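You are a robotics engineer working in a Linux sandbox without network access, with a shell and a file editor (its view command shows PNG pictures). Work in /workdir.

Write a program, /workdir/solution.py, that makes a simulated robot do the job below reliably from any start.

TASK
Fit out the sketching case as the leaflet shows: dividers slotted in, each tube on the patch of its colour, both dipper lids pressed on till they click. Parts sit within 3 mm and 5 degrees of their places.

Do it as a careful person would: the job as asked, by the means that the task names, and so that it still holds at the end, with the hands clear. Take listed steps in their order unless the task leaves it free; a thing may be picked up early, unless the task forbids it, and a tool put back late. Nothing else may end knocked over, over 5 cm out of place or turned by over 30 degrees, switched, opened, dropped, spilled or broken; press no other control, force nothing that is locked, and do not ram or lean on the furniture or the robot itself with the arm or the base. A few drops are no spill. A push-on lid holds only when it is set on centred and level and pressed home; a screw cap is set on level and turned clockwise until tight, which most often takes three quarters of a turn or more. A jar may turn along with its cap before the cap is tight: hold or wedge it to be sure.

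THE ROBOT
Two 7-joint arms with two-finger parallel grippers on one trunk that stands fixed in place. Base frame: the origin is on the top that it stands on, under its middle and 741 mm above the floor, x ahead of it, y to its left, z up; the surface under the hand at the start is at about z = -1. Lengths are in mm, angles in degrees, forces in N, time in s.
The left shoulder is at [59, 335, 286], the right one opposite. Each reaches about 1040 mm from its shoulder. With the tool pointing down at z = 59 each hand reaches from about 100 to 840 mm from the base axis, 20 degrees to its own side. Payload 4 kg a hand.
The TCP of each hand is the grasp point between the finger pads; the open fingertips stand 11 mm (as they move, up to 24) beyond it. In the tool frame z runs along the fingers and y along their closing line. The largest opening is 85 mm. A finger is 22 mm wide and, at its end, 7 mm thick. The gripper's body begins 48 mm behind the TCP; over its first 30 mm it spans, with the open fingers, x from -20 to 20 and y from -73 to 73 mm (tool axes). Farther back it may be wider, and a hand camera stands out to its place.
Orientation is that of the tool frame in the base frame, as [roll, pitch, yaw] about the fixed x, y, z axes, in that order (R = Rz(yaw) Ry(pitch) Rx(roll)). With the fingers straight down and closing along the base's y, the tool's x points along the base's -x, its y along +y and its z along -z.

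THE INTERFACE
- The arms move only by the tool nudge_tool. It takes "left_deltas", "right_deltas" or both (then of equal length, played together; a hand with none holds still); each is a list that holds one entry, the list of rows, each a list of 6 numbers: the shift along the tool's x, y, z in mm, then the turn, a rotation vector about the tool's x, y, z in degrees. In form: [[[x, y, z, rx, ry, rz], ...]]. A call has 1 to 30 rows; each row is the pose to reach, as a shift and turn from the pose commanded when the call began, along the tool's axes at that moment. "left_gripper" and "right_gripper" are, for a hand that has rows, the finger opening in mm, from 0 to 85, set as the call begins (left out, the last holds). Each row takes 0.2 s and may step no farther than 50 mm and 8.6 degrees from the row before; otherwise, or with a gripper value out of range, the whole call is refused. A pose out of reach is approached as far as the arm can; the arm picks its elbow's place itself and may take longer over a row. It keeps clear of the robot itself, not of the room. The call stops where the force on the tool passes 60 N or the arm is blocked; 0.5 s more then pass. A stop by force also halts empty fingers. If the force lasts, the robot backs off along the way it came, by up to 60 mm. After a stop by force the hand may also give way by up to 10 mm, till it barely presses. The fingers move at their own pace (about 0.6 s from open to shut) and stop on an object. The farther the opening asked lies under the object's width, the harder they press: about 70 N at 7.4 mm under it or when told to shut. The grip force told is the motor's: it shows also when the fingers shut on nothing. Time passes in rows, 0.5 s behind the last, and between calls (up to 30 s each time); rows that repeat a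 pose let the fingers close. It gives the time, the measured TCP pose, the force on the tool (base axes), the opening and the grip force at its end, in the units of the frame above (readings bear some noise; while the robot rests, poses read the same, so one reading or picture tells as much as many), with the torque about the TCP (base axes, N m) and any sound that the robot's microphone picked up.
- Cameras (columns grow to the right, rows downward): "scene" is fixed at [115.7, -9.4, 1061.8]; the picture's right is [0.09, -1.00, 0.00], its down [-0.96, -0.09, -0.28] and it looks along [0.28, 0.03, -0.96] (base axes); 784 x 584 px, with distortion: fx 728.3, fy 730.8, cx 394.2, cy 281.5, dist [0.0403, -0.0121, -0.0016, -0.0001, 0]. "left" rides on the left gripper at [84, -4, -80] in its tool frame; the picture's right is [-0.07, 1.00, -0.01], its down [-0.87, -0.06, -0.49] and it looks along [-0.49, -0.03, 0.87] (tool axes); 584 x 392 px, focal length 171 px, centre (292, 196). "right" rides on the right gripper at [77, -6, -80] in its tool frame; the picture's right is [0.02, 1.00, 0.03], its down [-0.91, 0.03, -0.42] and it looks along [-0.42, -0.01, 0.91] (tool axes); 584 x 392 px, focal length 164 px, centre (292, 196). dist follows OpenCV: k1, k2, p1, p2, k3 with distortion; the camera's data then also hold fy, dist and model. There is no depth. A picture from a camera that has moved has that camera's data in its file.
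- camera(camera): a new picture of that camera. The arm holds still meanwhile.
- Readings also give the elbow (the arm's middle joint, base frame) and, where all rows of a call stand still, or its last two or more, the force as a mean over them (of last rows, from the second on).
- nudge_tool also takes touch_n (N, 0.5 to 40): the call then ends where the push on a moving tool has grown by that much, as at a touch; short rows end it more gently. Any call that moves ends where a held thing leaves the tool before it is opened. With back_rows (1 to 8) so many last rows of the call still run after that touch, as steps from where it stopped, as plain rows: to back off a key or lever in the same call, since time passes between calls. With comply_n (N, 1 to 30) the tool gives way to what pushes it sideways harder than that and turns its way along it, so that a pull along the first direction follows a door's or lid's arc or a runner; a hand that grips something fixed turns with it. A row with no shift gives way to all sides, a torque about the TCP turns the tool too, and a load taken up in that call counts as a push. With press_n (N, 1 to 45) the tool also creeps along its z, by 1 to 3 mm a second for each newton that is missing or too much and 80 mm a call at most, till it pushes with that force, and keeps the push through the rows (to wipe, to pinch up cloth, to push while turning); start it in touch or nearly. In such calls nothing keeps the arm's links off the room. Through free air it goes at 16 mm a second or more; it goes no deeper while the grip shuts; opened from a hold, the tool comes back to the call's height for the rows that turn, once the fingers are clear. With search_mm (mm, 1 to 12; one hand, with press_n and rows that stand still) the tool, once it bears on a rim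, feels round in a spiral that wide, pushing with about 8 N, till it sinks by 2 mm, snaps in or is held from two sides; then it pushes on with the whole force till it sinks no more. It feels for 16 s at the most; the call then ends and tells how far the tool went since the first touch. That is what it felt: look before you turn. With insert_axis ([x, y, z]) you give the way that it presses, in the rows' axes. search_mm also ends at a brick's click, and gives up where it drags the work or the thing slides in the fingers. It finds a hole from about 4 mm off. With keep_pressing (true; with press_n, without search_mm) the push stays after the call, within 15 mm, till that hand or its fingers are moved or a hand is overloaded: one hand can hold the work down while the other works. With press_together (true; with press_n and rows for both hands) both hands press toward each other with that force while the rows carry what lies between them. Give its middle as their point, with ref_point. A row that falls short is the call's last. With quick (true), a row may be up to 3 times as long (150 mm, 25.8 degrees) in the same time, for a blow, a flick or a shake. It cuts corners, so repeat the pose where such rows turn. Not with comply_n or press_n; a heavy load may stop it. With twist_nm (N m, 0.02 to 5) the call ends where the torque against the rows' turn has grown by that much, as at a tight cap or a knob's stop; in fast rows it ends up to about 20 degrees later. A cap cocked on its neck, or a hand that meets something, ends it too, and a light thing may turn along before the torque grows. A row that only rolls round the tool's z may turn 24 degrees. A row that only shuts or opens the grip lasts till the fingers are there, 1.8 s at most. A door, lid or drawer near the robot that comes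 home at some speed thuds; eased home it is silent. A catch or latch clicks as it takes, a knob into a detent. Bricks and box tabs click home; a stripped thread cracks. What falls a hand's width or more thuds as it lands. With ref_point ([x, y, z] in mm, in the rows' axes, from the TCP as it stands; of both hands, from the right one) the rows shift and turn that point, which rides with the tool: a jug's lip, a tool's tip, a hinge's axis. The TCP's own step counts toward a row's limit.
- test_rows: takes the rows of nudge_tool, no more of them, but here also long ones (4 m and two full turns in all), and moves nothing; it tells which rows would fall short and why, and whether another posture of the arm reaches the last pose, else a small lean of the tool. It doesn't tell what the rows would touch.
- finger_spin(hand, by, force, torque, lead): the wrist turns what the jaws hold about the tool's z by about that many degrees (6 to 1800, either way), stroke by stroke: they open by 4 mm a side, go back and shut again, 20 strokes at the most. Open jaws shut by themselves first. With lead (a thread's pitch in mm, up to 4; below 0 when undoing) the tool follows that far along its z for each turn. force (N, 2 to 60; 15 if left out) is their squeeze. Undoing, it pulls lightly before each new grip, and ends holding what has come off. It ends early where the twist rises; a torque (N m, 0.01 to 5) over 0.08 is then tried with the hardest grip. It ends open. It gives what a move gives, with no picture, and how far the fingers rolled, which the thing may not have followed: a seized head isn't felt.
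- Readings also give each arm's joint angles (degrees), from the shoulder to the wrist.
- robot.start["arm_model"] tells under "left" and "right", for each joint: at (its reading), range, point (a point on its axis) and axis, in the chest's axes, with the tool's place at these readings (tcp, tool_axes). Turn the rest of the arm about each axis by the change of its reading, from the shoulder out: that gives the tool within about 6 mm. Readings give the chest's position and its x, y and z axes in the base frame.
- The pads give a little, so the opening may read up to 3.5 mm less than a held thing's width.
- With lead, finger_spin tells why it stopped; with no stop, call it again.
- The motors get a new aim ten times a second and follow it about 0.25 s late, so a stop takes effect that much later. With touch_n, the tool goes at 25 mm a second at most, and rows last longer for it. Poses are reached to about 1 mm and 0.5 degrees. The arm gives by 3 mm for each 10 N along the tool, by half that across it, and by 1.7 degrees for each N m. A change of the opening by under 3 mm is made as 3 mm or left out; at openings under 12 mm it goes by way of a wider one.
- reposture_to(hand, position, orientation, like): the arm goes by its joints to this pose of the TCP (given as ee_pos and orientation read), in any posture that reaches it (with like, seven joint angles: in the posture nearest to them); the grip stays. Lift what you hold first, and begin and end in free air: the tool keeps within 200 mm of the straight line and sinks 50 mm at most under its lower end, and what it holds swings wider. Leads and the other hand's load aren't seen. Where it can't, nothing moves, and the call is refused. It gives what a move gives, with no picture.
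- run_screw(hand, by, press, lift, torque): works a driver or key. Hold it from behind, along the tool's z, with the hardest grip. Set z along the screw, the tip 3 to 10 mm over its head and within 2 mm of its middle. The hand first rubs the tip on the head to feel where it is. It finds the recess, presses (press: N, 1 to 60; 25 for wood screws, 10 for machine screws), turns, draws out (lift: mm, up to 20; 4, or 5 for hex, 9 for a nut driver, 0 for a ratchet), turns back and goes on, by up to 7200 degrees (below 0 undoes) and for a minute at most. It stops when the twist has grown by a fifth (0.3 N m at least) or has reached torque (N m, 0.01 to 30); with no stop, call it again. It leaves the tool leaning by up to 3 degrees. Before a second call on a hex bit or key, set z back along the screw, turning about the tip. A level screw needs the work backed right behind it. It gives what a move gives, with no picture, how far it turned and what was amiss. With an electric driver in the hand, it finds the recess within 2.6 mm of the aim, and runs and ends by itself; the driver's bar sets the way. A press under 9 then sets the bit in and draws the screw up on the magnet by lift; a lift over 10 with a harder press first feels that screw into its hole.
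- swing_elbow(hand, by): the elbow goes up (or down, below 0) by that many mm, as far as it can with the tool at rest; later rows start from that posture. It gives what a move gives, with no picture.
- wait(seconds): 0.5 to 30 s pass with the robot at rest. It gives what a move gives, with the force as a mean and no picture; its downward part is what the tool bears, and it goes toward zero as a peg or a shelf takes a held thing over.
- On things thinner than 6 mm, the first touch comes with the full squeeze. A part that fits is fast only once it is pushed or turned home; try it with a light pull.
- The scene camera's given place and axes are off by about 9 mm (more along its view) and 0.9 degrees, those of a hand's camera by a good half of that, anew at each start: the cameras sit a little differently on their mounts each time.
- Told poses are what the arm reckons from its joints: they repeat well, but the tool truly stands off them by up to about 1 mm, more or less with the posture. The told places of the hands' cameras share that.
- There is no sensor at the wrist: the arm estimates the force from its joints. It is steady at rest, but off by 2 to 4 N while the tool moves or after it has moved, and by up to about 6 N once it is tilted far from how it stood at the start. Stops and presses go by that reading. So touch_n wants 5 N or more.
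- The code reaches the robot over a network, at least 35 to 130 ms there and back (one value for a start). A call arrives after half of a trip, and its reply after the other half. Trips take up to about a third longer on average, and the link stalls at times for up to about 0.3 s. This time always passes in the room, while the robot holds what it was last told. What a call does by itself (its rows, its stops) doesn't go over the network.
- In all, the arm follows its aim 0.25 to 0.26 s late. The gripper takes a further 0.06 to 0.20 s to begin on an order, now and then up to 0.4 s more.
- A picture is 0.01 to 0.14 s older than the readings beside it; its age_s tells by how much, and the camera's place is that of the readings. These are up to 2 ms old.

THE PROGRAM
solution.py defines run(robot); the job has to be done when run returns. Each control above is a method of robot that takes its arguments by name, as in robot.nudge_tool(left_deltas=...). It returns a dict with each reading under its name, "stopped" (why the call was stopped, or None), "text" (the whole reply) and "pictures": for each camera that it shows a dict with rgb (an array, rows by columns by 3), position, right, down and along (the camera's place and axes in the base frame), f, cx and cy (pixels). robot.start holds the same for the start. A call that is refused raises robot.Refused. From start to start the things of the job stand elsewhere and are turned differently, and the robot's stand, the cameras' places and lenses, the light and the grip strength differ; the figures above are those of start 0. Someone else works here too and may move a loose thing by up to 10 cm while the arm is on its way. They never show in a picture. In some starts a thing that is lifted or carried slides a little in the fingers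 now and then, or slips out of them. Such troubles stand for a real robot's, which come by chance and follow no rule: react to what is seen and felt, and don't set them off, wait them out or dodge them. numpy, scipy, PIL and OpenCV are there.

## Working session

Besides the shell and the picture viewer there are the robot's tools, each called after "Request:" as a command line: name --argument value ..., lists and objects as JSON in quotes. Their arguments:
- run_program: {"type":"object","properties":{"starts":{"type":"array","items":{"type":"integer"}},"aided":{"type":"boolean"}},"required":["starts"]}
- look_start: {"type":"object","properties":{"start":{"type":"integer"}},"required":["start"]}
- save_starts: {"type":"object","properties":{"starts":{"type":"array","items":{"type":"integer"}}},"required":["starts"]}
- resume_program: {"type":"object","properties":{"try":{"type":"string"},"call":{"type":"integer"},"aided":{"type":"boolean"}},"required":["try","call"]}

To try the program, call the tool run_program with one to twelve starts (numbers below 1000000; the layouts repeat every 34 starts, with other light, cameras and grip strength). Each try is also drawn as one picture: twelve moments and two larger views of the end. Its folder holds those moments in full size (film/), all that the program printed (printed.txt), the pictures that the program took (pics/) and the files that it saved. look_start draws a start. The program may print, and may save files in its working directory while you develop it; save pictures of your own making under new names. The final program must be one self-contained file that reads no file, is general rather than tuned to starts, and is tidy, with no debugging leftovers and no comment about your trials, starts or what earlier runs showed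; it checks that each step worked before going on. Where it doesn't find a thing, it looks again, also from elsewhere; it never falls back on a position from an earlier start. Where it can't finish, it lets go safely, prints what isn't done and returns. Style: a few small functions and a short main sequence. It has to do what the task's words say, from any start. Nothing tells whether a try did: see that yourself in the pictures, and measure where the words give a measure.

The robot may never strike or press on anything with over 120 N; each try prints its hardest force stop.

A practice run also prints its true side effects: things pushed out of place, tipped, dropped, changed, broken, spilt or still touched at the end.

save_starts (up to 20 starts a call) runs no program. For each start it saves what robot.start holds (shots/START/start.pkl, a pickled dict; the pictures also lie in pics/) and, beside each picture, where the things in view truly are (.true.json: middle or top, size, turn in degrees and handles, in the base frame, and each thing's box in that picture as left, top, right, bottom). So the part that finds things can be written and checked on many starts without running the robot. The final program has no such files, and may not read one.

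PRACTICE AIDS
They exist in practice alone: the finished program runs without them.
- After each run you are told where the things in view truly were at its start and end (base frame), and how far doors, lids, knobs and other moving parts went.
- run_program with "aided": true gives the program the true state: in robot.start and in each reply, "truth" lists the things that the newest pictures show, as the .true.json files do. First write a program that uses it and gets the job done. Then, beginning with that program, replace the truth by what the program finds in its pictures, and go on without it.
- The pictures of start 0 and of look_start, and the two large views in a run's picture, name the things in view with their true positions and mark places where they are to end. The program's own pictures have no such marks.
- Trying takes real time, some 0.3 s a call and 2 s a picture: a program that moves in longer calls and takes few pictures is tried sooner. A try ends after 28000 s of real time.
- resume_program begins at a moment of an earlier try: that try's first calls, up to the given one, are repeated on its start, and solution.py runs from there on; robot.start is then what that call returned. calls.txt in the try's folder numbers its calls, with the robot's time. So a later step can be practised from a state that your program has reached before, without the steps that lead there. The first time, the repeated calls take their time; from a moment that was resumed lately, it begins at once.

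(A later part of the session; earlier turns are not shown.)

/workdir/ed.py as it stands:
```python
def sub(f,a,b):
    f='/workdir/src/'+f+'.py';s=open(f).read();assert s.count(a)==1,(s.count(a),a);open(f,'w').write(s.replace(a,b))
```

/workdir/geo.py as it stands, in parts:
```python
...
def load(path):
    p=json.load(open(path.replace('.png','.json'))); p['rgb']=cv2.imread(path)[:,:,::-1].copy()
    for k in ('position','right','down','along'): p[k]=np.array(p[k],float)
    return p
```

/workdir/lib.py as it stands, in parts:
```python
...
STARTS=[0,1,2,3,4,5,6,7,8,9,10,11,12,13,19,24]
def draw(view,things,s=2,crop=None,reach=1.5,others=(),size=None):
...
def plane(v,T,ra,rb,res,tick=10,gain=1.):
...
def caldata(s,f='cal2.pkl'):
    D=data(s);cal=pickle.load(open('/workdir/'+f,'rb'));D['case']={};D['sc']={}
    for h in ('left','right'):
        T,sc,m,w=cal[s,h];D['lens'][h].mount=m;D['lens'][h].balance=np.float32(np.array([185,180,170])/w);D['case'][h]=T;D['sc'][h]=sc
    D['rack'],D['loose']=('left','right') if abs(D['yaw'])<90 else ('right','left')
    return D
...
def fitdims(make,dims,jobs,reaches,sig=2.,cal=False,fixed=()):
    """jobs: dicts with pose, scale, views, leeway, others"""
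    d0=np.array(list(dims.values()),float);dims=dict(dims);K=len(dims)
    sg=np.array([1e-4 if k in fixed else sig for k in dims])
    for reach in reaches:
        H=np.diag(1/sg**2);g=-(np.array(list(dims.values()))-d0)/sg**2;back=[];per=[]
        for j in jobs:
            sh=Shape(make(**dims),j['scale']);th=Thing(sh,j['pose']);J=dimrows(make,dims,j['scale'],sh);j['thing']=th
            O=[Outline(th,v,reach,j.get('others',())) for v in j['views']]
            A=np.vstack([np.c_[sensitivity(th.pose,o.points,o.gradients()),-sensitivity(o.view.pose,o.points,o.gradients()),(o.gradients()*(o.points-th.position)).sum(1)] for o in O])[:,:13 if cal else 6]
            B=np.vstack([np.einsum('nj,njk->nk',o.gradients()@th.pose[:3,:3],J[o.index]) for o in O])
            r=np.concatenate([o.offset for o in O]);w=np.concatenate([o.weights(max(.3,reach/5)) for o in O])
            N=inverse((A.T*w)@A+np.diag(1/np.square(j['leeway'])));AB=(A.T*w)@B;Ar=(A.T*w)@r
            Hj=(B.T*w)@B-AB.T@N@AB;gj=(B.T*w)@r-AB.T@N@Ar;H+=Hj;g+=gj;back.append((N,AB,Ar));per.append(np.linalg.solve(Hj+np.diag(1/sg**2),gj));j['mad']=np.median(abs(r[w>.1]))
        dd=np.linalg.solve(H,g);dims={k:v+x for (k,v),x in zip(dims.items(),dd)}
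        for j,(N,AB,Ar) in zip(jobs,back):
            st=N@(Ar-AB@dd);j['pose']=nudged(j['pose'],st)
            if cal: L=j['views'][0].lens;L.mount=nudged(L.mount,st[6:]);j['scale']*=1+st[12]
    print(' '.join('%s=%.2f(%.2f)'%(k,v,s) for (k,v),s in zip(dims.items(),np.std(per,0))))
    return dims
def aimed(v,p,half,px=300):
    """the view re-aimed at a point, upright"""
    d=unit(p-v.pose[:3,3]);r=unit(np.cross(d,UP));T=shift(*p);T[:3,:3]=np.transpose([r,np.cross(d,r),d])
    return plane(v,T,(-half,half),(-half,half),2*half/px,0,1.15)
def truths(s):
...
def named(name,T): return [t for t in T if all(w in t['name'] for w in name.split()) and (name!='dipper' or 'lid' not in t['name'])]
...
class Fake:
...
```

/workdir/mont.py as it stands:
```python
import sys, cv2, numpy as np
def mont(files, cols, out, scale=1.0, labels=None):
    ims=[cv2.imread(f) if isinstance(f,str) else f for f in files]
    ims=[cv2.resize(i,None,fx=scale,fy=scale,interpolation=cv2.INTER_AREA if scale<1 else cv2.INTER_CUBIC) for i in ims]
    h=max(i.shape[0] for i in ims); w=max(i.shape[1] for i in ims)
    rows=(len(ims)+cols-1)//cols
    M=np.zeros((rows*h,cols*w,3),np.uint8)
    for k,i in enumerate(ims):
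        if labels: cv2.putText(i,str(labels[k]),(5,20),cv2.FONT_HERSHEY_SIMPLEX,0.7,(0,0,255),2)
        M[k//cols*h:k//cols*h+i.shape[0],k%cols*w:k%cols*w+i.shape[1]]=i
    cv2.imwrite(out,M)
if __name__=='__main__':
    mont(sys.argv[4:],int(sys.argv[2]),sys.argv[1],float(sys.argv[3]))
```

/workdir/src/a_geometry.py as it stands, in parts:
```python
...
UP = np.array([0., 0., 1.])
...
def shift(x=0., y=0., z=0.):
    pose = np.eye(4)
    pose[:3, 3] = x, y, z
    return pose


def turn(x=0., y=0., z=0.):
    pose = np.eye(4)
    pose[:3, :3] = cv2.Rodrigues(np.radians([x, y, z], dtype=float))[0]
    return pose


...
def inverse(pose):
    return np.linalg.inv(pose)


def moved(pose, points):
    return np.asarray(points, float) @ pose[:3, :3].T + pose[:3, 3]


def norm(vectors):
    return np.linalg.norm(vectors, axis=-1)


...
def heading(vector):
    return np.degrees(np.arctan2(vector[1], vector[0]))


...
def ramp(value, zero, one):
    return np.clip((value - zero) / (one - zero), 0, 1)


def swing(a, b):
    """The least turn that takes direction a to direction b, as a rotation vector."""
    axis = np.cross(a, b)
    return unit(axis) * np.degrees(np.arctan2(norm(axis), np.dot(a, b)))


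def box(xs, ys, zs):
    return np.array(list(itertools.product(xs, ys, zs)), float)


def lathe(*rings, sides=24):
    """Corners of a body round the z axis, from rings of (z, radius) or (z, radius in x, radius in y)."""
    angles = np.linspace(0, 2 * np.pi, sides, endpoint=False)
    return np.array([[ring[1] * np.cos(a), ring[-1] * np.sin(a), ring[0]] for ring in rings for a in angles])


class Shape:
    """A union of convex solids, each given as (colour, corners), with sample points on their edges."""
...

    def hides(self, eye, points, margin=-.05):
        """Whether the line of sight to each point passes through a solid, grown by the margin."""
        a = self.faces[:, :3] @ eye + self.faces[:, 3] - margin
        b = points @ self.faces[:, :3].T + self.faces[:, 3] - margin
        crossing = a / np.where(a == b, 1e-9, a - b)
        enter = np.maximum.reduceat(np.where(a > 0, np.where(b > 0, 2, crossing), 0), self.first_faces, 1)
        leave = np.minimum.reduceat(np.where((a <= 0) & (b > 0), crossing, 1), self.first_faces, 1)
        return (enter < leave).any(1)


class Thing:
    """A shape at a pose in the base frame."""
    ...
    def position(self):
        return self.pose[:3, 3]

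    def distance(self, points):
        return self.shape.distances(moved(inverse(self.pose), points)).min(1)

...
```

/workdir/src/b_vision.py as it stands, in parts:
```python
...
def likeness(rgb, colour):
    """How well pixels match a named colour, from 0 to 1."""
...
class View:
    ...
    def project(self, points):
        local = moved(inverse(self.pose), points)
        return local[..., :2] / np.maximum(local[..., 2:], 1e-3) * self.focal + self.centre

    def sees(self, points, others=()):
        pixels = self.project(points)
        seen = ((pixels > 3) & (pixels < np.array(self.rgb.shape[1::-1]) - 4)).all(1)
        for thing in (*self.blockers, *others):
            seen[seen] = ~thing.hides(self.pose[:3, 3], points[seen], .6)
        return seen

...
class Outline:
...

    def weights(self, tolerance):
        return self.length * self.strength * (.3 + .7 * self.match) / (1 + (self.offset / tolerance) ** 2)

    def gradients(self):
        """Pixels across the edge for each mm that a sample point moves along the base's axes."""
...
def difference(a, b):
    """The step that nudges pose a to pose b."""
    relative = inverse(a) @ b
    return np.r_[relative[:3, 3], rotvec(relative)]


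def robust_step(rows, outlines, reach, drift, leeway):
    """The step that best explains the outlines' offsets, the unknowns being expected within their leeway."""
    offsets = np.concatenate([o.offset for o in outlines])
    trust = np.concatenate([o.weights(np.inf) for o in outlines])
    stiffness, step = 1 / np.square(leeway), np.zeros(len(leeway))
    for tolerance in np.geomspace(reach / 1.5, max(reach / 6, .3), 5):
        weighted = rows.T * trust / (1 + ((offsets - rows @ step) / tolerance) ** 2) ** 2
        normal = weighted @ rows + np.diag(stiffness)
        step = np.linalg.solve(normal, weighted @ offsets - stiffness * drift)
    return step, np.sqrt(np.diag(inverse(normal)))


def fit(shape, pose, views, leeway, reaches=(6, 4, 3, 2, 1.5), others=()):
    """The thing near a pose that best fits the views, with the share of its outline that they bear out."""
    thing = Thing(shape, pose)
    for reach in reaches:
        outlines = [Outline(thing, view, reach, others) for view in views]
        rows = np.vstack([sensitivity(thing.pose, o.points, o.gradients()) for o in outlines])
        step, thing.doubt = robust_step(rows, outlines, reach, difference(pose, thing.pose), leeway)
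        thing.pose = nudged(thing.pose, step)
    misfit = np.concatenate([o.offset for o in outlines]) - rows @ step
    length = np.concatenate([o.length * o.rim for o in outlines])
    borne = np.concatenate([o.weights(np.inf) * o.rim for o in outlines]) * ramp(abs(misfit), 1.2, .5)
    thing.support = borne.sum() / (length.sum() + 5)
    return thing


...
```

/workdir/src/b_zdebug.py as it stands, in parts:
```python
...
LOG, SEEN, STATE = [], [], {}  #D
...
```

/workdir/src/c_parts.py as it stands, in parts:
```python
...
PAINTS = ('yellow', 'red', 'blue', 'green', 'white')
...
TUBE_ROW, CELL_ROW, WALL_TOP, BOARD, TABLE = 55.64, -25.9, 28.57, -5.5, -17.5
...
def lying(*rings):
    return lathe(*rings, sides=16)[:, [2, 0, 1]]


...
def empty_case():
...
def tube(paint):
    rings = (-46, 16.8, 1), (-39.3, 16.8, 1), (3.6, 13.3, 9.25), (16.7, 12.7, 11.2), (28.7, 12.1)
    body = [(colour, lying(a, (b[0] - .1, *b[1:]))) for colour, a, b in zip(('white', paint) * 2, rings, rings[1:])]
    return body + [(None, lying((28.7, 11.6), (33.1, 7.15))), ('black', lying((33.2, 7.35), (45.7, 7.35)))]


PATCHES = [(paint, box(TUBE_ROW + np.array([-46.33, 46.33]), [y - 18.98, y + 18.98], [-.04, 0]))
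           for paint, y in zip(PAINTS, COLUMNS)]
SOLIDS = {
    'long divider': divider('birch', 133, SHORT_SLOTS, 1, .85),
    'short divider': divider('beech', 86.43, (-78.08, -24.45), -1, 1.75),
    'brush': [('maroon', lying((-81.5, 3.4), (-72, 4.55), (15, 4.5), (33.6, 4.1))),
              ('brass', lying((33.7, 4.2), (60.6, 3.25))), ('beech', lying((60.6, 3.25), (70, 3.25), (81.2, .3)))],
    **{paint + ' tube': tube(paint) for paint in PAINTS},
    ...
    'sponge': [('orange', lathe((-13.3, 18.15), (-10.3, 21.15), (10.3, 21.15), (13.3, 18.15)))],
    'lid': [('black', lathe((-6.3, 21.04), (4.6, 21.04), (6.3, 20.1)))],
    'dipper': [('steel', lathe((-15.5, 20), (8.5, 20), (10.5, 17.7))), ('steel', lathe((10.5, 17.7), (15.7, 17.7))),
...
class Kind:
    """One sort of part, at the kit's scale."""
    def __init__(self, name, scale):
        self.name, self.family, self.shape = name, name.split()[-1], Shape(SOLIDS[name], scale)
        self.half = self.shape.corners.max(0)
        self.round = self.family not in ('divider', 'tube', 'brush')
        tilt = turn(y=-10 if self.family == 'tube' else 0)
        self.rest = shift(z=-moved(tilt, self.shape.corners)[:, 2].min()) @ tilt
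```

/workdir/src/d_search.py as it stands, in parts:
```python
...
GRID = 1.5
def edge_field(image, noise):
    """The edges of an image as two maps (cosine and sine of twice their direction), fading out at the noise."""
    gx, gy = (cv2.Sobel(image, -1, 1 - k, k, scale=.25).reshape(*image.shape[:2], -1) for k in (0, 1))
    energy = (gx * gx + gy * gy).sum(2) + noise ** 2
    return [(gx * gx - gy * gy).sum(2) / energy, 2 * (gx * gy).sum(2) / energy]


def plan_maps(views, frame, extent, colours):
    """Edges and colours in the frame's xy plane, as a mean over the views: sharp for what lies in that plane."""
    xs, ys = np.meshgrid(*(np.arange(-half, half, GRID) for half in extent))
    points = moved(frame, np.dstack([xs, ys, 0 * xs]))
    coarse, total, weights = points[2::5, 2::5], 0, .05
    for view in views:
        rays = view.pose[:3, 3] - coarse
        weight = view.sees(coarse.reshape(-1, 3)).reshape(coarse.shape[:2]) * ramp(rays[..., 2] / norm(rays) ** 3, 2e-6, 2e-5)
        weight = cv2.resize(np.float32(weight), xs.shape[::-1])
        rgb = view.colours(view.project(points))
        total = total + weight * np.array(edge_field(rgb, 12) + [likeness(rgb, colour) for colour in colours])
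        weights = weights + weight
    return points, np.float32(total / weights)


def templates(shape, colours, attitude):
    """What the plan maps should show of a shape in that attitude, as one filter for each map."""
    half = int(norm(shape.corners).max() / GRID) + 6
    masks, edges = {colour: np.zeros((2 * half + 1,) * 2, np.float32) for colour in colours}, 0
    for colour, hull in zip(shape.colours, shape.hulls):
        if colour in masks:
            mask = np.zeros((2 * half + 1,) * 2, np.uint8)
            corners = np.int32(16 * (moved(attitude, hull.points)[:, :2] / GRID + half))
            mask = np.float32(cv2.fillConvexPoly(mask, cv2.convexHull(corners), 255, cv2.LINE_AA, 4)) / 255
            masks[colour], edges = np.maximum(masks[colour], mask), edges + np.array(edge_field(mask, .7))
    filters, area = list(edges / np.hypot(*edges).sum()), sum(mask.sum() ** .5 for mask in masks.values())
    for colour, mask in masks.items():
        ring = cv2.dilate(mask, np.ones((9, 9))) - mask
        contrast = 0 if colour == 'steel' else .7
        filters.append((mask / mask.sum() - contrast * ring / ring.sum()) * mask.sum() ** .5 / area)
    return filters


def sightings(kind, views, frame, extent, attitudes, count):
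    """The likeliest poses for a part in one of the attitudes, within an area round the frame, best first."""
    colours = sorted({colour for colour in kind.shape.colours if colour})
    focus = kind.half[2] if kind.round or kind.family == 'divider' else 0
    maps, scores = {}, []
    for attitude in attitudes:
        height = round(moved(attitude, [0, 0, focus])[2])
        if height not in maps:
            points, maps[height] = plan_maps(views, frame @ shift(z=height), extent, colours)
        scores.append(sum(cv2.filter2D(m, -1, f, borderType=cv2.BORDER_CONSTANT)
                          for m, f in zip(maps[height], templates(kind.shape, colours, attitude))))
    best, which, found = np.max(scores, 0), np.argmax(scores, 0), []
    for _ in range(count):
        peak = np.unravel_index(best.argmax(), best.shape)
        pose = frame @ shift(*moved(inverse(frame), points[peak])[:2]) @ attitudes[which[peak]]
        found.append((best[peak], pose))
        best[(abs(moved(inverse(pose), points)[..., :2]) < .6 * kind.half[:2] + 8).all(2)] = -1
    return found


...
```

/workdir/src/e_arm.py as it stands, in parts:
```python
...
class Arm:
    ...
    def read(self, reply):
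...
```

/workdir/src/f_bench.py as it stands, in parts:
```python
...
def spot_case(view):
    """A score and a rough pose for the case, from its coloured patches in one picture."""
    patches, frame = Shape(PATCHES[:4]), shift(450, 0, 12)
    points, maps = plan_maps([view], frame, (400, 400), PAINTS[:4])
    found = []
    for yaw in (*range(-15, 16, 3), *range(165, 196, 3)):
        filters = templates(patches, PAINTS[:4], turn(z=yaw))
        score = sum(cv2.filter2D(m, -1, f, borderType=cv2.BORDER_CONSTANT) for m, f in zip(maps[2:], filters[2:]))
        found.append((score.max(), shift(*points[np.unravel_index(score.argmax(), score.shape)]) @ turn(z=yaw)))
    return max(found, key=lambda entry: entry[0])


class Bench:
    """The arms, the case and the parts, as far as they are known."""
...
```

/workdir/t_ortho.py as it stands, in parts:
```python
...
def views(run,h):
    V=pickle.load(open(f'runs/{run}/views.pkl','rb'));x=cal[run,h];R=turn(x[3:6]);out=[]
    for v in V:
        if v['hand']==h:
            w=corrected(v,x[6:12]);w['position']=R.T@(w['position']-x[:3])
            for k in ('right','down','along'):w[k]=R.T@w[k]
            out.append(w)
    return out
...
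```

View /workdir/v/a.jpg

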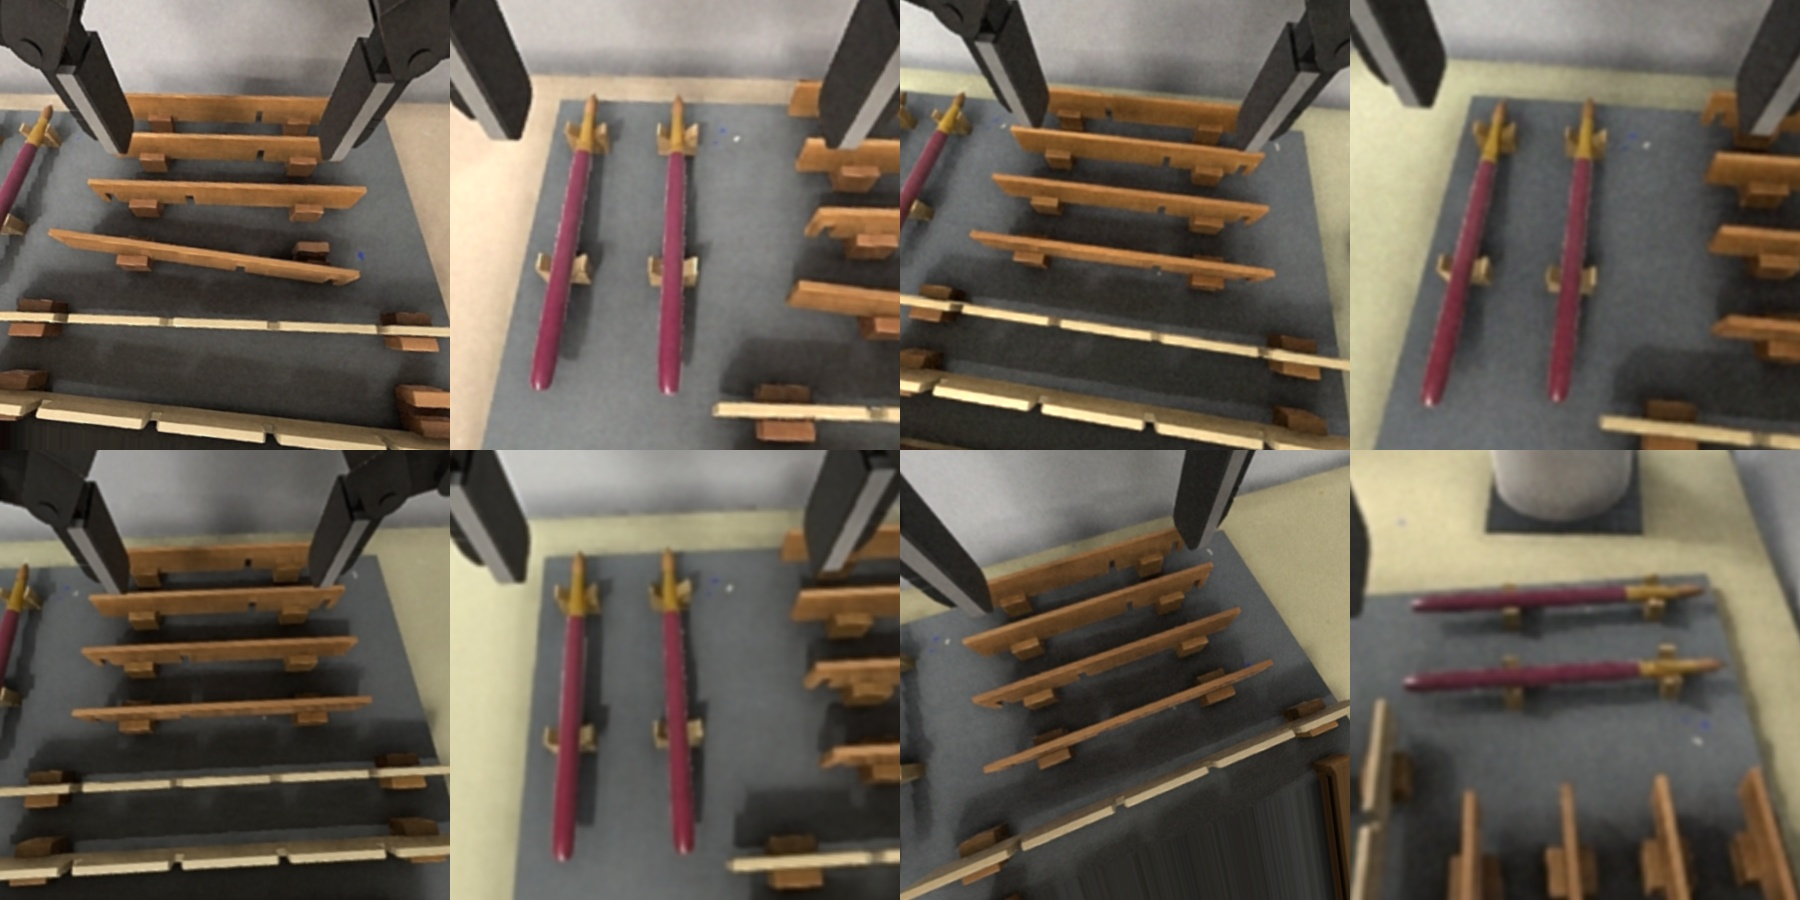

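```bash
cd /workdir && cat > t14.py <<'E'
from lib import *
import json
out={}
im=np.full((700,1000,3),255,np.uint8);P=lambda p:(int(500-p[1]),int(350-p[0]))
for s in range(34):
    b=Bench(Fake(s));out[s]=b.board
    for t in truths(s):
        p=moved(inverse(b.board),t['centre']);c=(0,0,255) if 'tube' in t['name'] else (0,140,0) if 'divider' in t['name'] else (200,0,200) if 'brush' in t['name'] else (0,0,0)
        cv2.putText(im,str(s),(P(p)[0]-6,P(p)[1]+4),0,.33,c)
    for a in b.arms: cv2.circle(im,P(moved(inverse(b.board),a.shoulder)),4,(255,0,0),-1)
pickle.dump(out,open('boards.pkl','wb'))
cv2.rectangle(im,P((119,140)),P((-119,-140)),(0,80,160));cv2.rectangle(im,P((170,390)),P((-195,-390)),(128,128,128))
cv2.imwrite('v/a.png',im)
E
python3 t14.py
```

```text
(no output)
```

View /workdir/v/a.png

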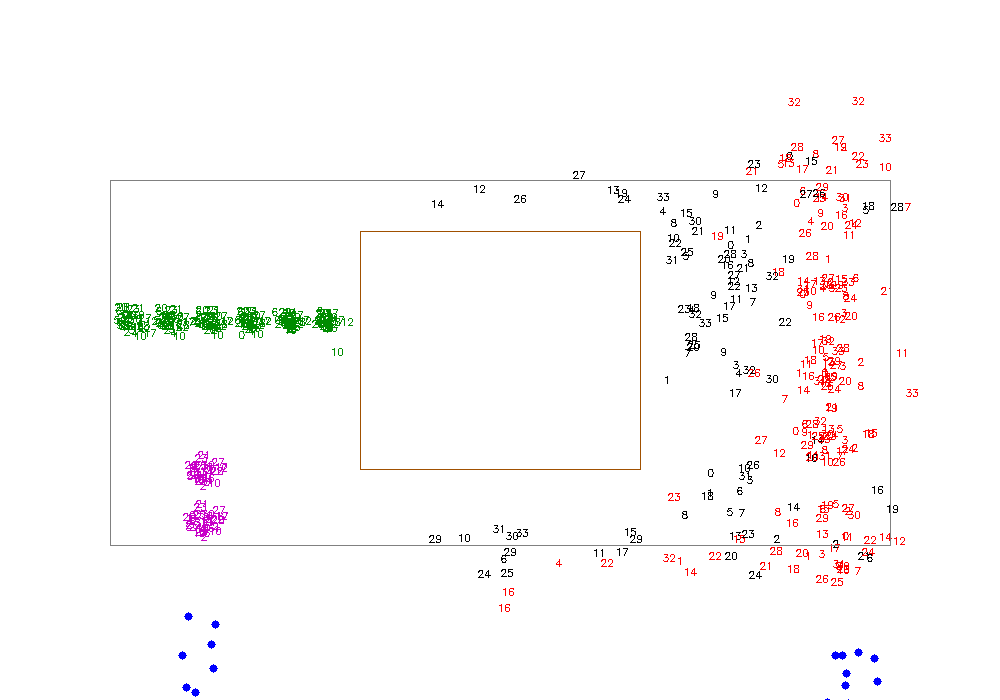

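```bash
cd /workdir && python3 - <<'E'
from ed import sub
sub('b_vision',"""    borne = np.concatenate([o.weights(np.inf) * o.rim for o in outlines]) * ramp(abs(misfit), 1.2, .5)
    thing.support = borne.sum() / (length.sum() + 5)""","""    borne = np.concatenate([o.strength * (.1 + .9 * o.match) for o in outlines]) * ramp(abs(misfit), 1.2, .5)
    thing.support = borne @ length / (length.sum() + 5)""")
sub('b_vision',"""    def weights(self, tolerance):
        return self.length * self.strength * (.3 + .7 * self.match) / (1 + (self.offset / tolerance) ** 2)

""","")
sub('b_vision',"o.weights(np.inf) for o in outlines","o.length * o.strength * (.3 + .7 * o.match) for o in outlines")
s=open('lib.py').read().replace("o.weights(max(.3,reach/5))","o.length*o.strength*(.3+.7*o.match)/(1+(o.offset/max(.3,reach/5))**2)");open('lib.py','w').write(s)
sub('c_parts',"""        self.rest = shift(z=-moved(tilt, self.shape.corners)[:, 2].min()) @ tilt
""","""        self.rest = self.resting(tilt)

    def resting(self, attitude):
        return shift(z=-moved(attitude, self.shape.corners)[:, 2].min()) @ attitude
""")
s=open('src/d_search.py').read()
s=s[:s.index('def sightings')]+'''def stances(kind, scale, fallen):
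    """The poses over a point of the board that a part may have: as it is laid out, or after a fall."""
    if kind.family in ('divider', 'brush') and not fallen:
        yaws, height = ((0,), 13) if kind.family == 'divider' else ((-90, 90), 8)
        return [shift(z=height * scale) @ turn(z=yaw + skew) for yaw in yaws for skew in np.arange(-12, 12.1, 1.5)]
    if kind.round:
        poses = [kind.rest] + [turn(z=yaw) @ kind.resting(turn(y=90)) for yaw in range(0, 360 * fallen, 20)]
    elif kind.family == 'divider':
        poses = [turn(z=yaw) @ kind.resting(turn(x=roll)) for roll in (0, 90) for yaw in range(0, 180, 2)]
    else:
        poses = [turn(z=yaw) @ kind.rest for yaw in range(0, 360, 15 if kind.family == 'tube' else 4)]
    return [shift(z=level * scale) @ pose for level in (TABLE, BOARD, 6, 22)[:2 + 2 * fallen] for pose in poses]


def sightings(kind, plans, poses):
    """Likely poses of a part, best first."""
    colours = sorted({colour for colour in kind.shape.colours if colour})
    scores = []
    for pose in poses:
        top = moved(pose, kind.shape.corners)[:, 2].max()
        maps = plans.at(top if kind.round or kind.family == 'divider' else pose[2, 3], colours)
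        scores.append(correlate(maps, templates(kind.shape, colours, pose)))
    best, which = np.max(scores, 0), np.argmax(scores, 0)
    while best.max() > .12:
        peak = np.unravel_index(best.argmax(), best.shape)
        pose = shift(*plans.points[peak]) @ poses[which[peak]]
        STATE['score'] = best[peak]  #D
        yield plans.frame @ pose
        offsets = (plans.points - plans.points[peak]) @ pose[:3, :3]
        best[(abs(offsets) < .6 * kind.half + 8).all(2)] = 0


def nearest_views(views, point, count=6):
    seeing = [view for view in views if view.sees(point + box([-12, 12], [-12, 12], [0])).all()]
    return sorted(seeing, key=lambda view: norm(view.pose[:3, 3] - point))[:count]


def identify(kind, pose, views, frame, others):
    """The best fit of a part near a sighting, be it level or leaning over an edge."""
    spin = .01 if kind.round else 10
    level = fit(kind.shape, pose, views, [8, 8, .3, .3, .3, spin], (5, 3, 2, 1.5), others)
    pivot, leeway = shift(*moved(pose, [0, 0, kind.half[2] * kind.round])), [8, 8, 6, 12, 12, spin]
    leans = [frame[:3, axis] * angle for axis in (0, 1) for angle in (-20, 20) if kind.half[0] < 50]
    tries = [fit(kind.shape, pivot @ turn(*lean) @ inverse(pivot) @ pose, views, leeway, (7, 5, 3, 2), others)
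             for lean in [(0, 0, 0)] + leans]
    free = fit(kind.shape, best_of([level] + tries).pose, views, leeway, (3, 2, 2, 1.5), others)
    STATE['both'] = level.support, free.support  #D
    return level if level.support > .95 * free.support else free


def best_of(things):
    return max(things, key=lambda thing: thing.support)


'''
s=s.replace(s[s.index('def plan_maps'):s.index('def templates')],'''class Plans:
    """Edges and colours in level planes round a frame, as a mean over views: sharp for what lies in the plane."""

    def __init__(self, views, frame, extent):
        xs, ys = np.meshgrid(*(np.arange(-half, half, GRID) for half in extent))
        self.views, self.frame, self.points, self.made = views, frame, np.dstack([xs, ys, 0 * xs]), {}

    def at(self, height, colours):
        key = round(height), *colours
        if key not in self.made:
            points = moved(self.frame @ shift(z=height), self.points)
            coarse, total, weights = points[2::5, 2::5], 0, .05
            for view in self.views:
                rays = view.pose[:3, 3] - coarse
                seen = view.sees(coarse.reshape(-1, 3)).reshape(coarse.shape[:2])
                weight = cv2.resize(np.float32(seen * ramp(rays[..., 2] / norm(rays) ** 3, 2e-6, 2e-5)), points.shape[1::-1])
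                rgb = view.colours(view.project(points))
                total = total + weight * np.array(edge_field(rgb, 12) + [likeness(rgb, colour) for colour in colours])
                weights = weights + weight
            self.made[key] = np.float32(total / weights)
        return self.made[key]


def correlate(maps, filters):
    return sum(cv2.filter2D(m, -1, f, borderType=cv2.BORDER_CONSTANT) for m, f in zip(maps, filters))


''')
open('src/d_search.py','w').write(s)
sub('f_bench','''    patches, frame = Shape(PATCHES[:4]), shift(450, 0, 12)
    points, maps = plan_maps([view], frame, (400, 400), PAINTS[:4])
    found = []
    for yaw in (*range(-15, 16, 3), *range(165, 196, 3)):
        filters = templates(patches, PAINTS[:4], turn(z=yaw))
        score = sum(cv2.filter2D(m, -1, f, borderType=cv2.BORDER_CONSTANT) for m, f in zip(maps[2:], filters[2:]))
        found.append((score.max(), shift(*points[np.unravel_index(score.argmax(), score.shape)]) @ turn(z=yaw)))
''','''    patches, plans, found = Shape(PATCHES[:4]), Plans([view], shift(450, 0, 12), (400, 400)), []
    for yaw in (*range(-15, 16, 3), *range(165, 196, 3)):
        score = correlate(plans.at(0, PAINTS[:4])[2:], templates(patches, PAINTS[:4], turn(z=yaw))[2:])
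        peak = np.unravel_index(score.argmax(), score.shape)
        found.append((score[peak], plans.frame @ shift(*plans.points[peak]) @ turn(z=yaw)))
''')
E
cat > t12.py <<'E'
from lib import *
cv2.setNumThreads(1)
from multiprocessing import Pool
N={'long divider':2,'short divider':4,'brush':2,'lid':2,'dipper':2}
def one(s):
    D=caldata(s);h=D['loose'];sc=np.mean(list(D['sc'].values()));C=D['case'][h];T=truths(s)
    vs=[v for v in D['V'] if v.tag!='low']+[v for v in D['V'] if v.hand==h and v.tag=='low'][::2]
    line=[];t0=time.time();case=Thing(Shape(empty_case(),sc),C);res={};known=[];ims=[];plans=Plans(vs,C,(310,440))
    for name in SOLIDS:
        k=Kind(name,sc);n=N.get(name,1);P=[]
        for p in itertools.islice(sightings(k,plans,stances(k,sc,False)),30):
            if all(t.distance(p[None,:3,3])[0]>8 for t in known+[case]) and not (abs(moved(inverse(C),p[:3,3])[:2])<[125*sc,145*sc]).all():
                v=nearest_views(vs,p[:3,3])
                if len(v)<2: continue
                q=identify(k,p,v,C,[case]+known);q.views=v;q.both=STATE['both'];q.score=STATE['score'];P.append(q)
                if len(P)>n+1: break
        P.sort(key=lambda p:-p.support);Q=[]
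        for p in P:
            if all(q.distance(p.position[None])[0]>8 for q in Q+known): Q.append(p)
        known+=Q[:n];res[name]=[q.pose for q in Q[:n]]
        e=[min(norm(q.position[:2]-t['centre'][:2]) for q in Q[:n]) for t in named(name,T)]
        line.append('%s %s|%d%s'%(name[:3],','.join('%d'%(100*q.support) for q in Q[:n]),100*Q[n].support if len(Q)>n else 0,'!%d'%max(e) if e and max(e)>3 else ''))
        ims+=[(q.support,draw(q.views[0],[q],2,50)) for q in Q[:n]]
    print(s,*line,'%.0fs'%(time.time()-t0),flush=True)
    return res,[i for _,i in sorted(ims,key=lambda a:a[0])[:2]]
R=Pool(2).map(one,STARTS,1)
pickle.dump({s:r[0] for s,r in zip(STARTS,R)},open('found.pkl','wb'))
mont([i for r in R for i in r[1]],8,'v/a.jpg',labels=[s for s in STARTS for _ in range(2)])
E
timeout 575 python3 t12.py
```

```text
0 lon 83,75|45 sho 74,66,65,58|0 bru 70,68|0 yel 51|41 red 73|35 blu 68|35 gre 59|0 whi 47|23 soa 65|7 tap 70|6 spo 77|8 lid 68,65|26 dip 65,56|29 59s
1 lon 65,63|40 sho 60,58,55,54|0 bru 49,43|0 yel 81|28 red 78|28 blu 70|28 gre 60|28 whi 48|27 soa 63|7 tap 67|6 spo 79|9 lid 64,50|22 dip 64,58|21 60s
2 lon 79,65|43 sho 65,65,64,61|0 bru 61,59|0 yel 46|34 red 42|34 blu 67|34 gre 56|9 whi 42|16 soa 63|6 tap 52|6 spo 64|4 lid 56,50|22 dip 52,40|9 61s
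3 lon 74,72|41 sho 74,67,61,58|0 bru 56,52|0 yel 41|30 red 56|30 blu 61|30 gre 53|23 whi 39|29 soa 60|7 tap 64|6 spo 76|16 lid 65,62|16 dip 59,56|15 62s
5 lon 69,63|44 sho 69,66,52,47|0 bru 51,44|0 yel 54|37 red 70|27 blu 55|13 gre 75|10 whi 54|25 soa 52|7 tap 74|7 spo 73|9 lid 72,62|27 dip 58,57|15 58s
4 lon 79,78|23 sho 62,61,61,58|0 bru 48,45|0 yel 68|37 red 74|37 blu 62|37 gre 65|0 whi 70|22 soa 63|7 tap 74|7 spo 76|9 lid 57,44|28 dip 73,65|19 61s
6 lon 72,66|36 sho 62,58,55,50|0 bru 40,38|0 yel 57|41 red 74|41 blu 71|34 gre 53|9 whi 55|22 soa 59|5 tap 52|3 spo 55|5 lid 70,62|19 dip 53,36|14 58s
7 lon 68,65|32 sho 64,61,61,51|0 bru 64,53|0 yel 79|37 red 67|33 blu 55|33 gre 54|10 whi 54|24 soa 74|6 tap 56|7 spo 70|10 lid 55,55|18 dip 60,57|10 58s
8 lon 82,79|21 sho 70,66,53,52|0 bru 54,49|0 yel 60|18 red 50|28 blu 55|18 gre 43|11 whi 50|22 soa 77|7 tap 64|8 spo 78|5 lid 69,47|22 dip 64,63|16 59s
9 lon 72,67|33 sho 68,63,59,53|0 bru 56,49|0 yel 68|30 red 54|33 blu 54|33!5 gre 57|0 whi 63|24 soa 61|6 tap 62|8 spo 63|6 lid 69,47|17 dip 63,58|17 59s
11 lon 69,62|0 sho 50,50,49,47|0 bru 43,42|0 yel 69|27 red 63|27 blu 72|27 gre 58|29 whi 53|23 soa 49|6 tap 56|6 spo 70|4 lid 62,50|34 dip 59,45|13 55s
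10 lon 66,59|31 sho 49,46,44,41|0 bru 36,35|0 yel 49|31 red 46|31 blu 57|31 gre 53|0 whi 47|22 soa 62|6 tap 70|14 spo 58|4 lid 79,24|23 dip 55,55|13 58s
12 lon 66,66|35 sho 62,54,49,49|0 bru 60,59|0 yel 63|45 red 58|45 blu 49|45 gre 74|13 whi 59|24 soa 75|6 tap 73|5 spo 71|5 lid 71,37|35 dip 57,49|14 53s
13 lon 73,73|36 sho 61,59,58,54|0 bru 58,51|0 yel 47|36 red 61|36 blu 74|36 gre 59|34 whi 68|18 soa 75|7 tap 62|7 spo 70|6 lid 77,65|16 dip 68,60|29 58s
19 lon 75,69|34 sho 57,55,54,53|0 bru 46,42|0 yel 58|40 red 62|40 blu 68|0 gre 71|32 whi 57|24 soa 69|6 tap 72|7 spo 71|8 lid 78,34|26 dip 61,54|16 60s
24 lon 71,61|40 sho 55,50,49,49|0 bru 52,44|0 yel 55|29 red 60|25 blu 56|25 gre 48|25 whi 47|26 soa 47|4 tap 54|10 spo 63|4 lid 71,53|23 dip 71,48|14 59s
```

View /workdir/v/a.jpg

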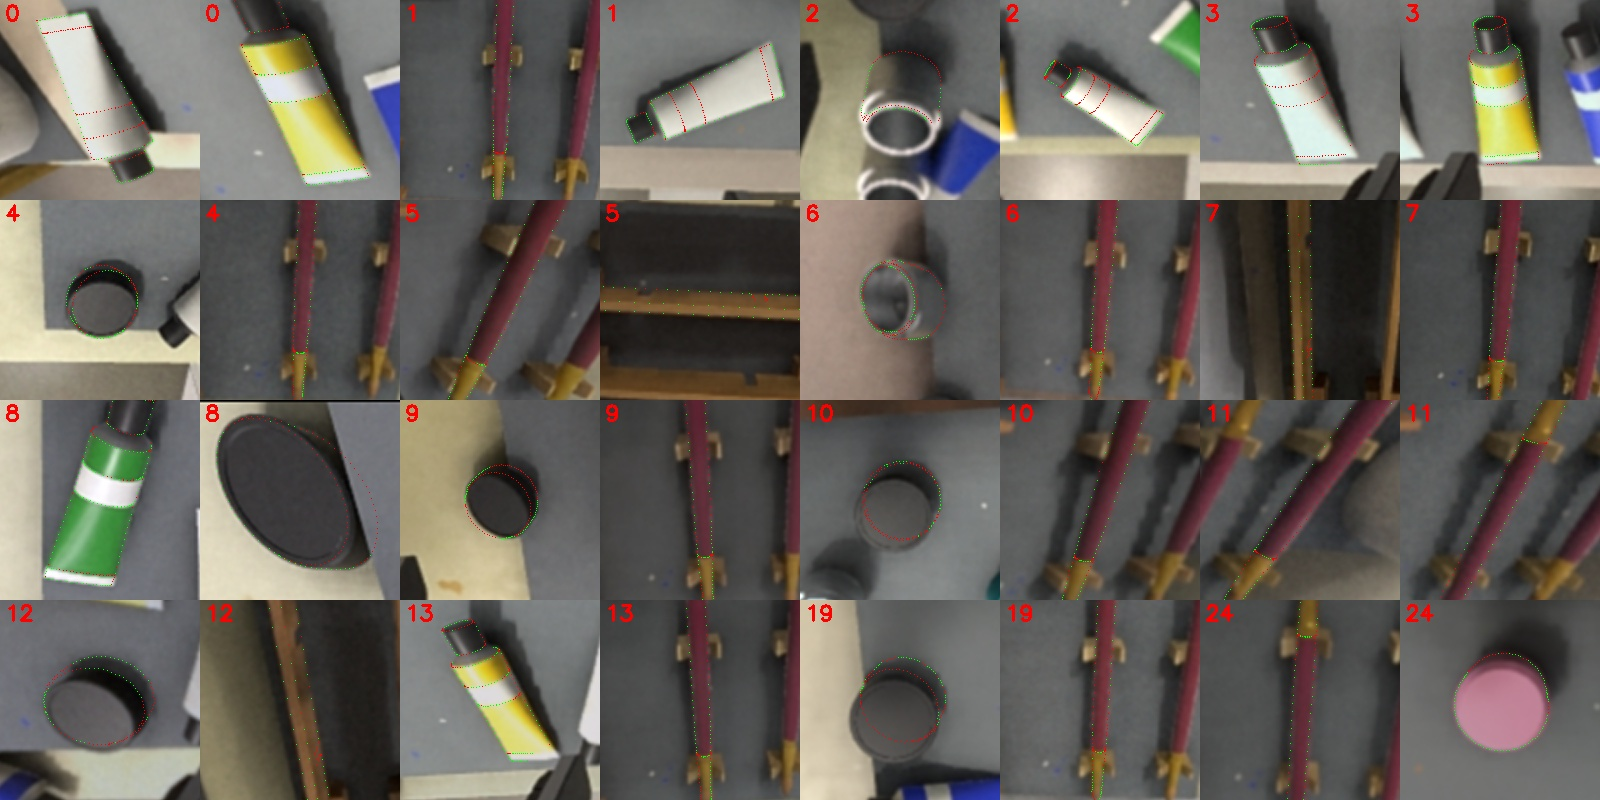

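```bash
cd /workdir && cat > t14.py <<'E'
from lib import *
FD=pickle.load(open('found.pkl','rb'));ims=[];J=[]
for s in STARTS:
    D=caldata(s);h=D['loose'];sc=np.mean(list(D['sc'].values()));C=D['case'][h]
    if s in (10,12,19,4):
        P=FD[s]['lid'][1];print(s,moved(inverse(C),P[:3,3])/sc,swing(UP,P[:3,2]))
        ims+=[(aimed(v,P[:3,3],36,250)*1.5).clip(0,255).astype(np.uint8) for v in nearest_views(D['V'],P[:3,3])]
    J.append(dict(pose=C,C=C,scale=sc,views=[v for v in D['V'] if v.tag in('rack','survey')],leeway=[9,9,.01,.01,.01,3],others=[Thing(Shape(empty_case(),sc),C)]))
mont(ims,6,'v/a.jpg')
fitdims(lambda a,b,c,d,zt,zb:[('steel',box([a,b],[c,d],[zb,zt]))],dict(a=-195,b=170,c=-390,d=390,zt=BOARD,zb=TABLE),J,(12,10,8,6,4,3,2,2,1.5),sig=9)
for s,j in zip(STARTS,J): print(s,difference(j['C'],j['pose'])[[0,1,5]],round(j['mad'],2),end='; ')
E
python3 t14.py
```

```text
4 [-159.27 -355.36   -1.49] [-24.08  13.75   0.  ]
10 [ -66.6  -185.55    0.79] [-12.34   9.74   0.  ]
12 [-102.49 -347.23    2.99] [-4.9  13.73  0.  ]
19 [-177.21 -257.91   -7.35] [-12.57  18.03   0.  ]
a=-194.93(0.14) b=168.88(0.14) c=-384.32(0.25) d=384.91(0.27) zt=-6.36(0.20) zb=-17.50(0.00)
0 [-0.6   1.02 -0.12] 0.19; 1 [-0.47  1.88 -0.24] 0.26; 2 [-0.2  -0.46  0.26] 0.29; 3 [-0.83  1.08  0.25] 0.29; 4 [ 0.22  1.91 -0.09] 0.2; 5 [-0.88 -1.95 -0.24] 0.32; 6 [-0.86  1.4  -0.32] 0.32; 7 [-0.34  1.3   0.26] 0.25; 8 [-0.58  0.5   0.08] 0.31; 9 [-0.88  1.05 -0.26] 0.35; 10 [-0.31  0.34  0.15] 0.3; 11 [-1.12  0.08 -0.23] 0.32; 12 [-0.44  2.17 -0.22] 0.24; 13 [-0.36  2.13 -0.07] 0.17; 19 [-0.71  2.12 -0.03] 0.19; 24 [-0.44  2.2  -0.43] 0.29; 
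```

View /workdir/v/a.jpg

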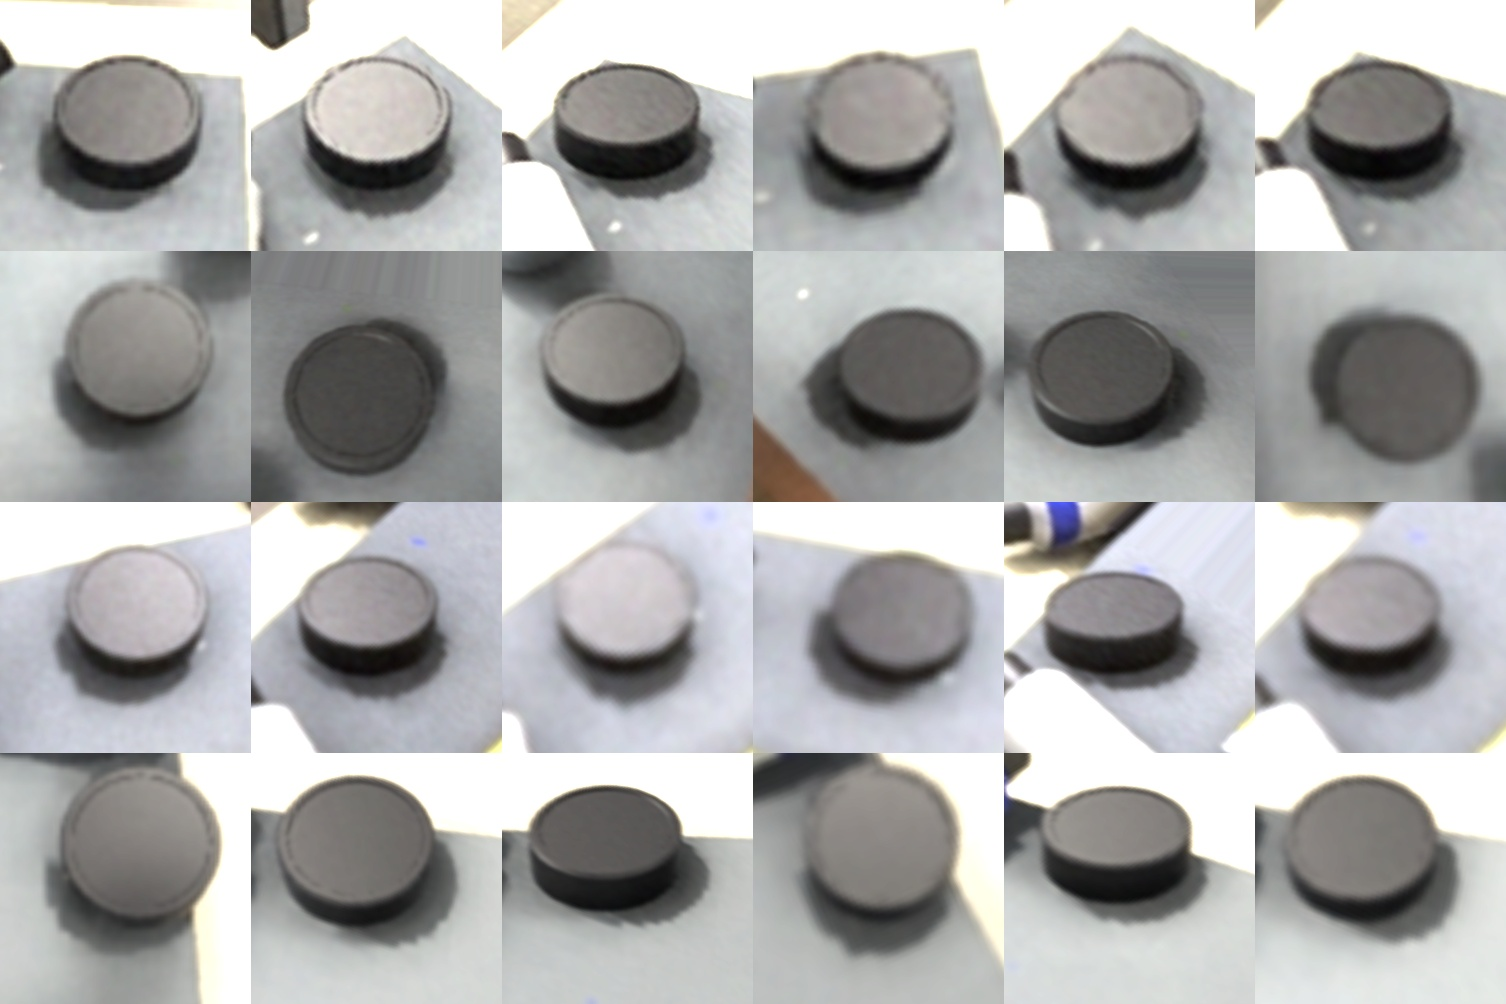

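```bash
cd /workdir && python3 - <<'E'
from ed import sub
sub('c_parts',"[('black', lathe((-6.3, 21.04), (4.6, 21.04), (6.3, 20.1)))]","[('black', lathe((-6.1, 21), (6.08, 21))), ('steel', lathe((6.06, 21.05), (6.1, 21.05)))]")
sub('c_parts',"""    body = [(colour, lying(a, (b[0] - .1, *b[1:]))) for colour, a, b in zip(('white', paint) * 2, rings, rings[1:])]
""","""    body = [(colour, lying(a, (b[0] - .1, *b[1:]))) for colour, a, b in zip(('white', paint) * 2, rings, rings[1:])]
    if paint == 'white':
        body = [(paint, lying(*rings[:2])), (paint, lying(*rings[1:]))]
""")
sub('d_search','''def identify(kind, pose, views, frame, others):
    """The best fit of a part near a sighting, be it level or leaning over an edge."""
    spin = .01 if kind.round else 10
    level = fit(kind.shape, pose, views, [8, 8, .3, .3, .3, spin], (5, 3, 2, 1.5), others)
''','''def identify(kind, pose, views, ground, others):
    """The best fit of a part near a pose, be it level on the ground or leaning over an edge."""
    spin, frame, over = .01 if kind.round else 10, ground.pose, moved(pose, [0, 0, kind.half[2] * kind.round])
    flat = shift(*ground.below(over)) @ turn(z=heading(pose[:, 0])) @ kind.rest
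    level = fit(kind.shape, flat, views, [8, 8, .1, .2, .2, spin], (5, 4, 3, 2, 1.5), others)
''')
sub('a_geometry','''    def hides(self, eye, points, margin=-.05):
        back''','''    def below(self, point):
        """Where a plumb line through the point first meets the thing."""
        line = point + np.arange(50, -150, -.1)[:, None] * UP
        return line[np.argmax(self.distance(line) < 0)]

    def hides(self, eye, points, margin=-.05):
        back''')
sub('c_parts',"SOLIDS = {","""GROUND = [(None, box([-195.5, 168.5], [-385, 385], [TABLE, BOARD])), ('birch', box([-900, 900], [-450, 450], [-60, TABLE]))]
SOLIDS = {""")
E
cat > t14.py <<'E'
from lib import *
cv2.setNumThreads(1)
from multiprocessing import Pool
FD=pickle.load(open('found.pkl','rb'))
def one(s):
    D=caldata(s);h=D['loose'];sc=np.mean(list(D['sc'].values()));C=D['case'][h]
    vs=[v for v in D['V'] if v.tag!='low']+[v for v in D['V'] if v.hand==h and v.tag=='low'][::2]
    case=Thing(Shape(empty_case(),sc),C);G=Thing(Shape(GROUND,sc),C);plans=Plans(vs,C,(310,440));k=Kind('lid',sc);line=[];out=[]
    for i,p in enumerate(itertools.islice(sightings(k,plans,stances(k,sc,False)),30)):
        if min(norm(p[:3,3]-q[:3,3]) for q in FD[s]['lid'])<18:
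            sco=STATE['score'];v=nearest_views(vs,p[:3,3]);q=identify(k,p,v,G,[case]);out.append(q.pose)
            line+=['#%d %.2f'%(i,sco),(moved(inverse(C),q.position)/sc).round(),int(norm(swing(UP,q.pose[:3,2]))),np.array(STATE['both'])]
    print(s,*line,flush=True);return out
for s,o in zip(STARTS,Pool(2).map(one,STARTS,1)): FD[s]['lid']=o
pickle.dump(FD,open('found2.pkl','wb'))
E
python3 t14.py
```

```text
0 #0 1.56 [-206. -188.  -11.] 0 [0.4  0.42] #1 1.35 [ -56. -204.   -1.] 2 [0.58 0.74]
1 #0 1.39 [-221.  -58.  -11.] 0 [0.5  0.51] #1 1.33 [ -86. -237.   -1.] 2 [0.65 0.76]
2 #0 1.35 [-185. -192.   -1.] 1 [0.49 0.55] #1 1.34 [ -65. -204.   -1.] 3 [0.43 0.58]
3 #0 1.38 [-168. -193.   -0.] 2 [0.67 0.71] #1 1.31 [ -64. -200.   -0.] 2 [0.67 0.72]
5 #0 1.40 [-176.    5.   -1.] 1 [0.67 0.71] #1 1.36 [153. -96.  -1.] 1 [0.5  0.61]
4 #0 1.25 [ -87. -186.    1.] 0 [0.68 0.7 ] #1 1.24 [-160. -356.    1.] 0 [0.85 0.86]
6 #0 1.47 [-196.  -80.   -1.] 0 [0.52 0.65] #2 1.32 [ -22. -191.   -1.] 2 [0.45 0.67]
7 #0 1.34 [-175.  -69.    1.] 0 [0.55 0.55] #1 1.31 [-175. -188.   -1.] 3 [0.51 0.62]
8 #0 1.41 [-218. -126.  -12.] 1 [0.59 0.64] #1 1.37 [ -43. -235.    1.] 0 [0.72 0.76]
9 #0 1.58 [-219. -255.   -5.] 15 [0.4  0.73] #1 1.51 [-204.  -89.  -12.] 9 [0.35 0.38]
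10 #0 1.48 [-210. -160.   -4.] 18 [0.41 0.7 ] #1 1.22 [ -71. -193.   -0.] 2 [0.63 0.67]
11 #0 1.38 [-185. -212.    1.] 0 [0.64 0.67] #1 1.15 [-137. -181.    1.] 0 [0.54 0.57]
12 #0 1.49 [-188.  -99.    1.] 0 [0.7  0.71] #1 1.24 [-103. -348.    1.] 37 [0.33 0.41]
13 #0 1.52 [-200. -114.  -12.] 6 [0.39 0.42] #1 1.36 [ -32. -201.   -0.] 1 [0.7  0.78]
19 #1 1.46 [-172.  -57.   -0.] 1 [0.73 0.78] #2 1.29 [-177. -256.    2.] 6 [0.33 0.38]
24 #0 1.54 [ 180. -269.   -5.] 19 [0.37 0.59] #1 1.35 [-163. -151.   -0.] 1 [0.55 0.63]
```

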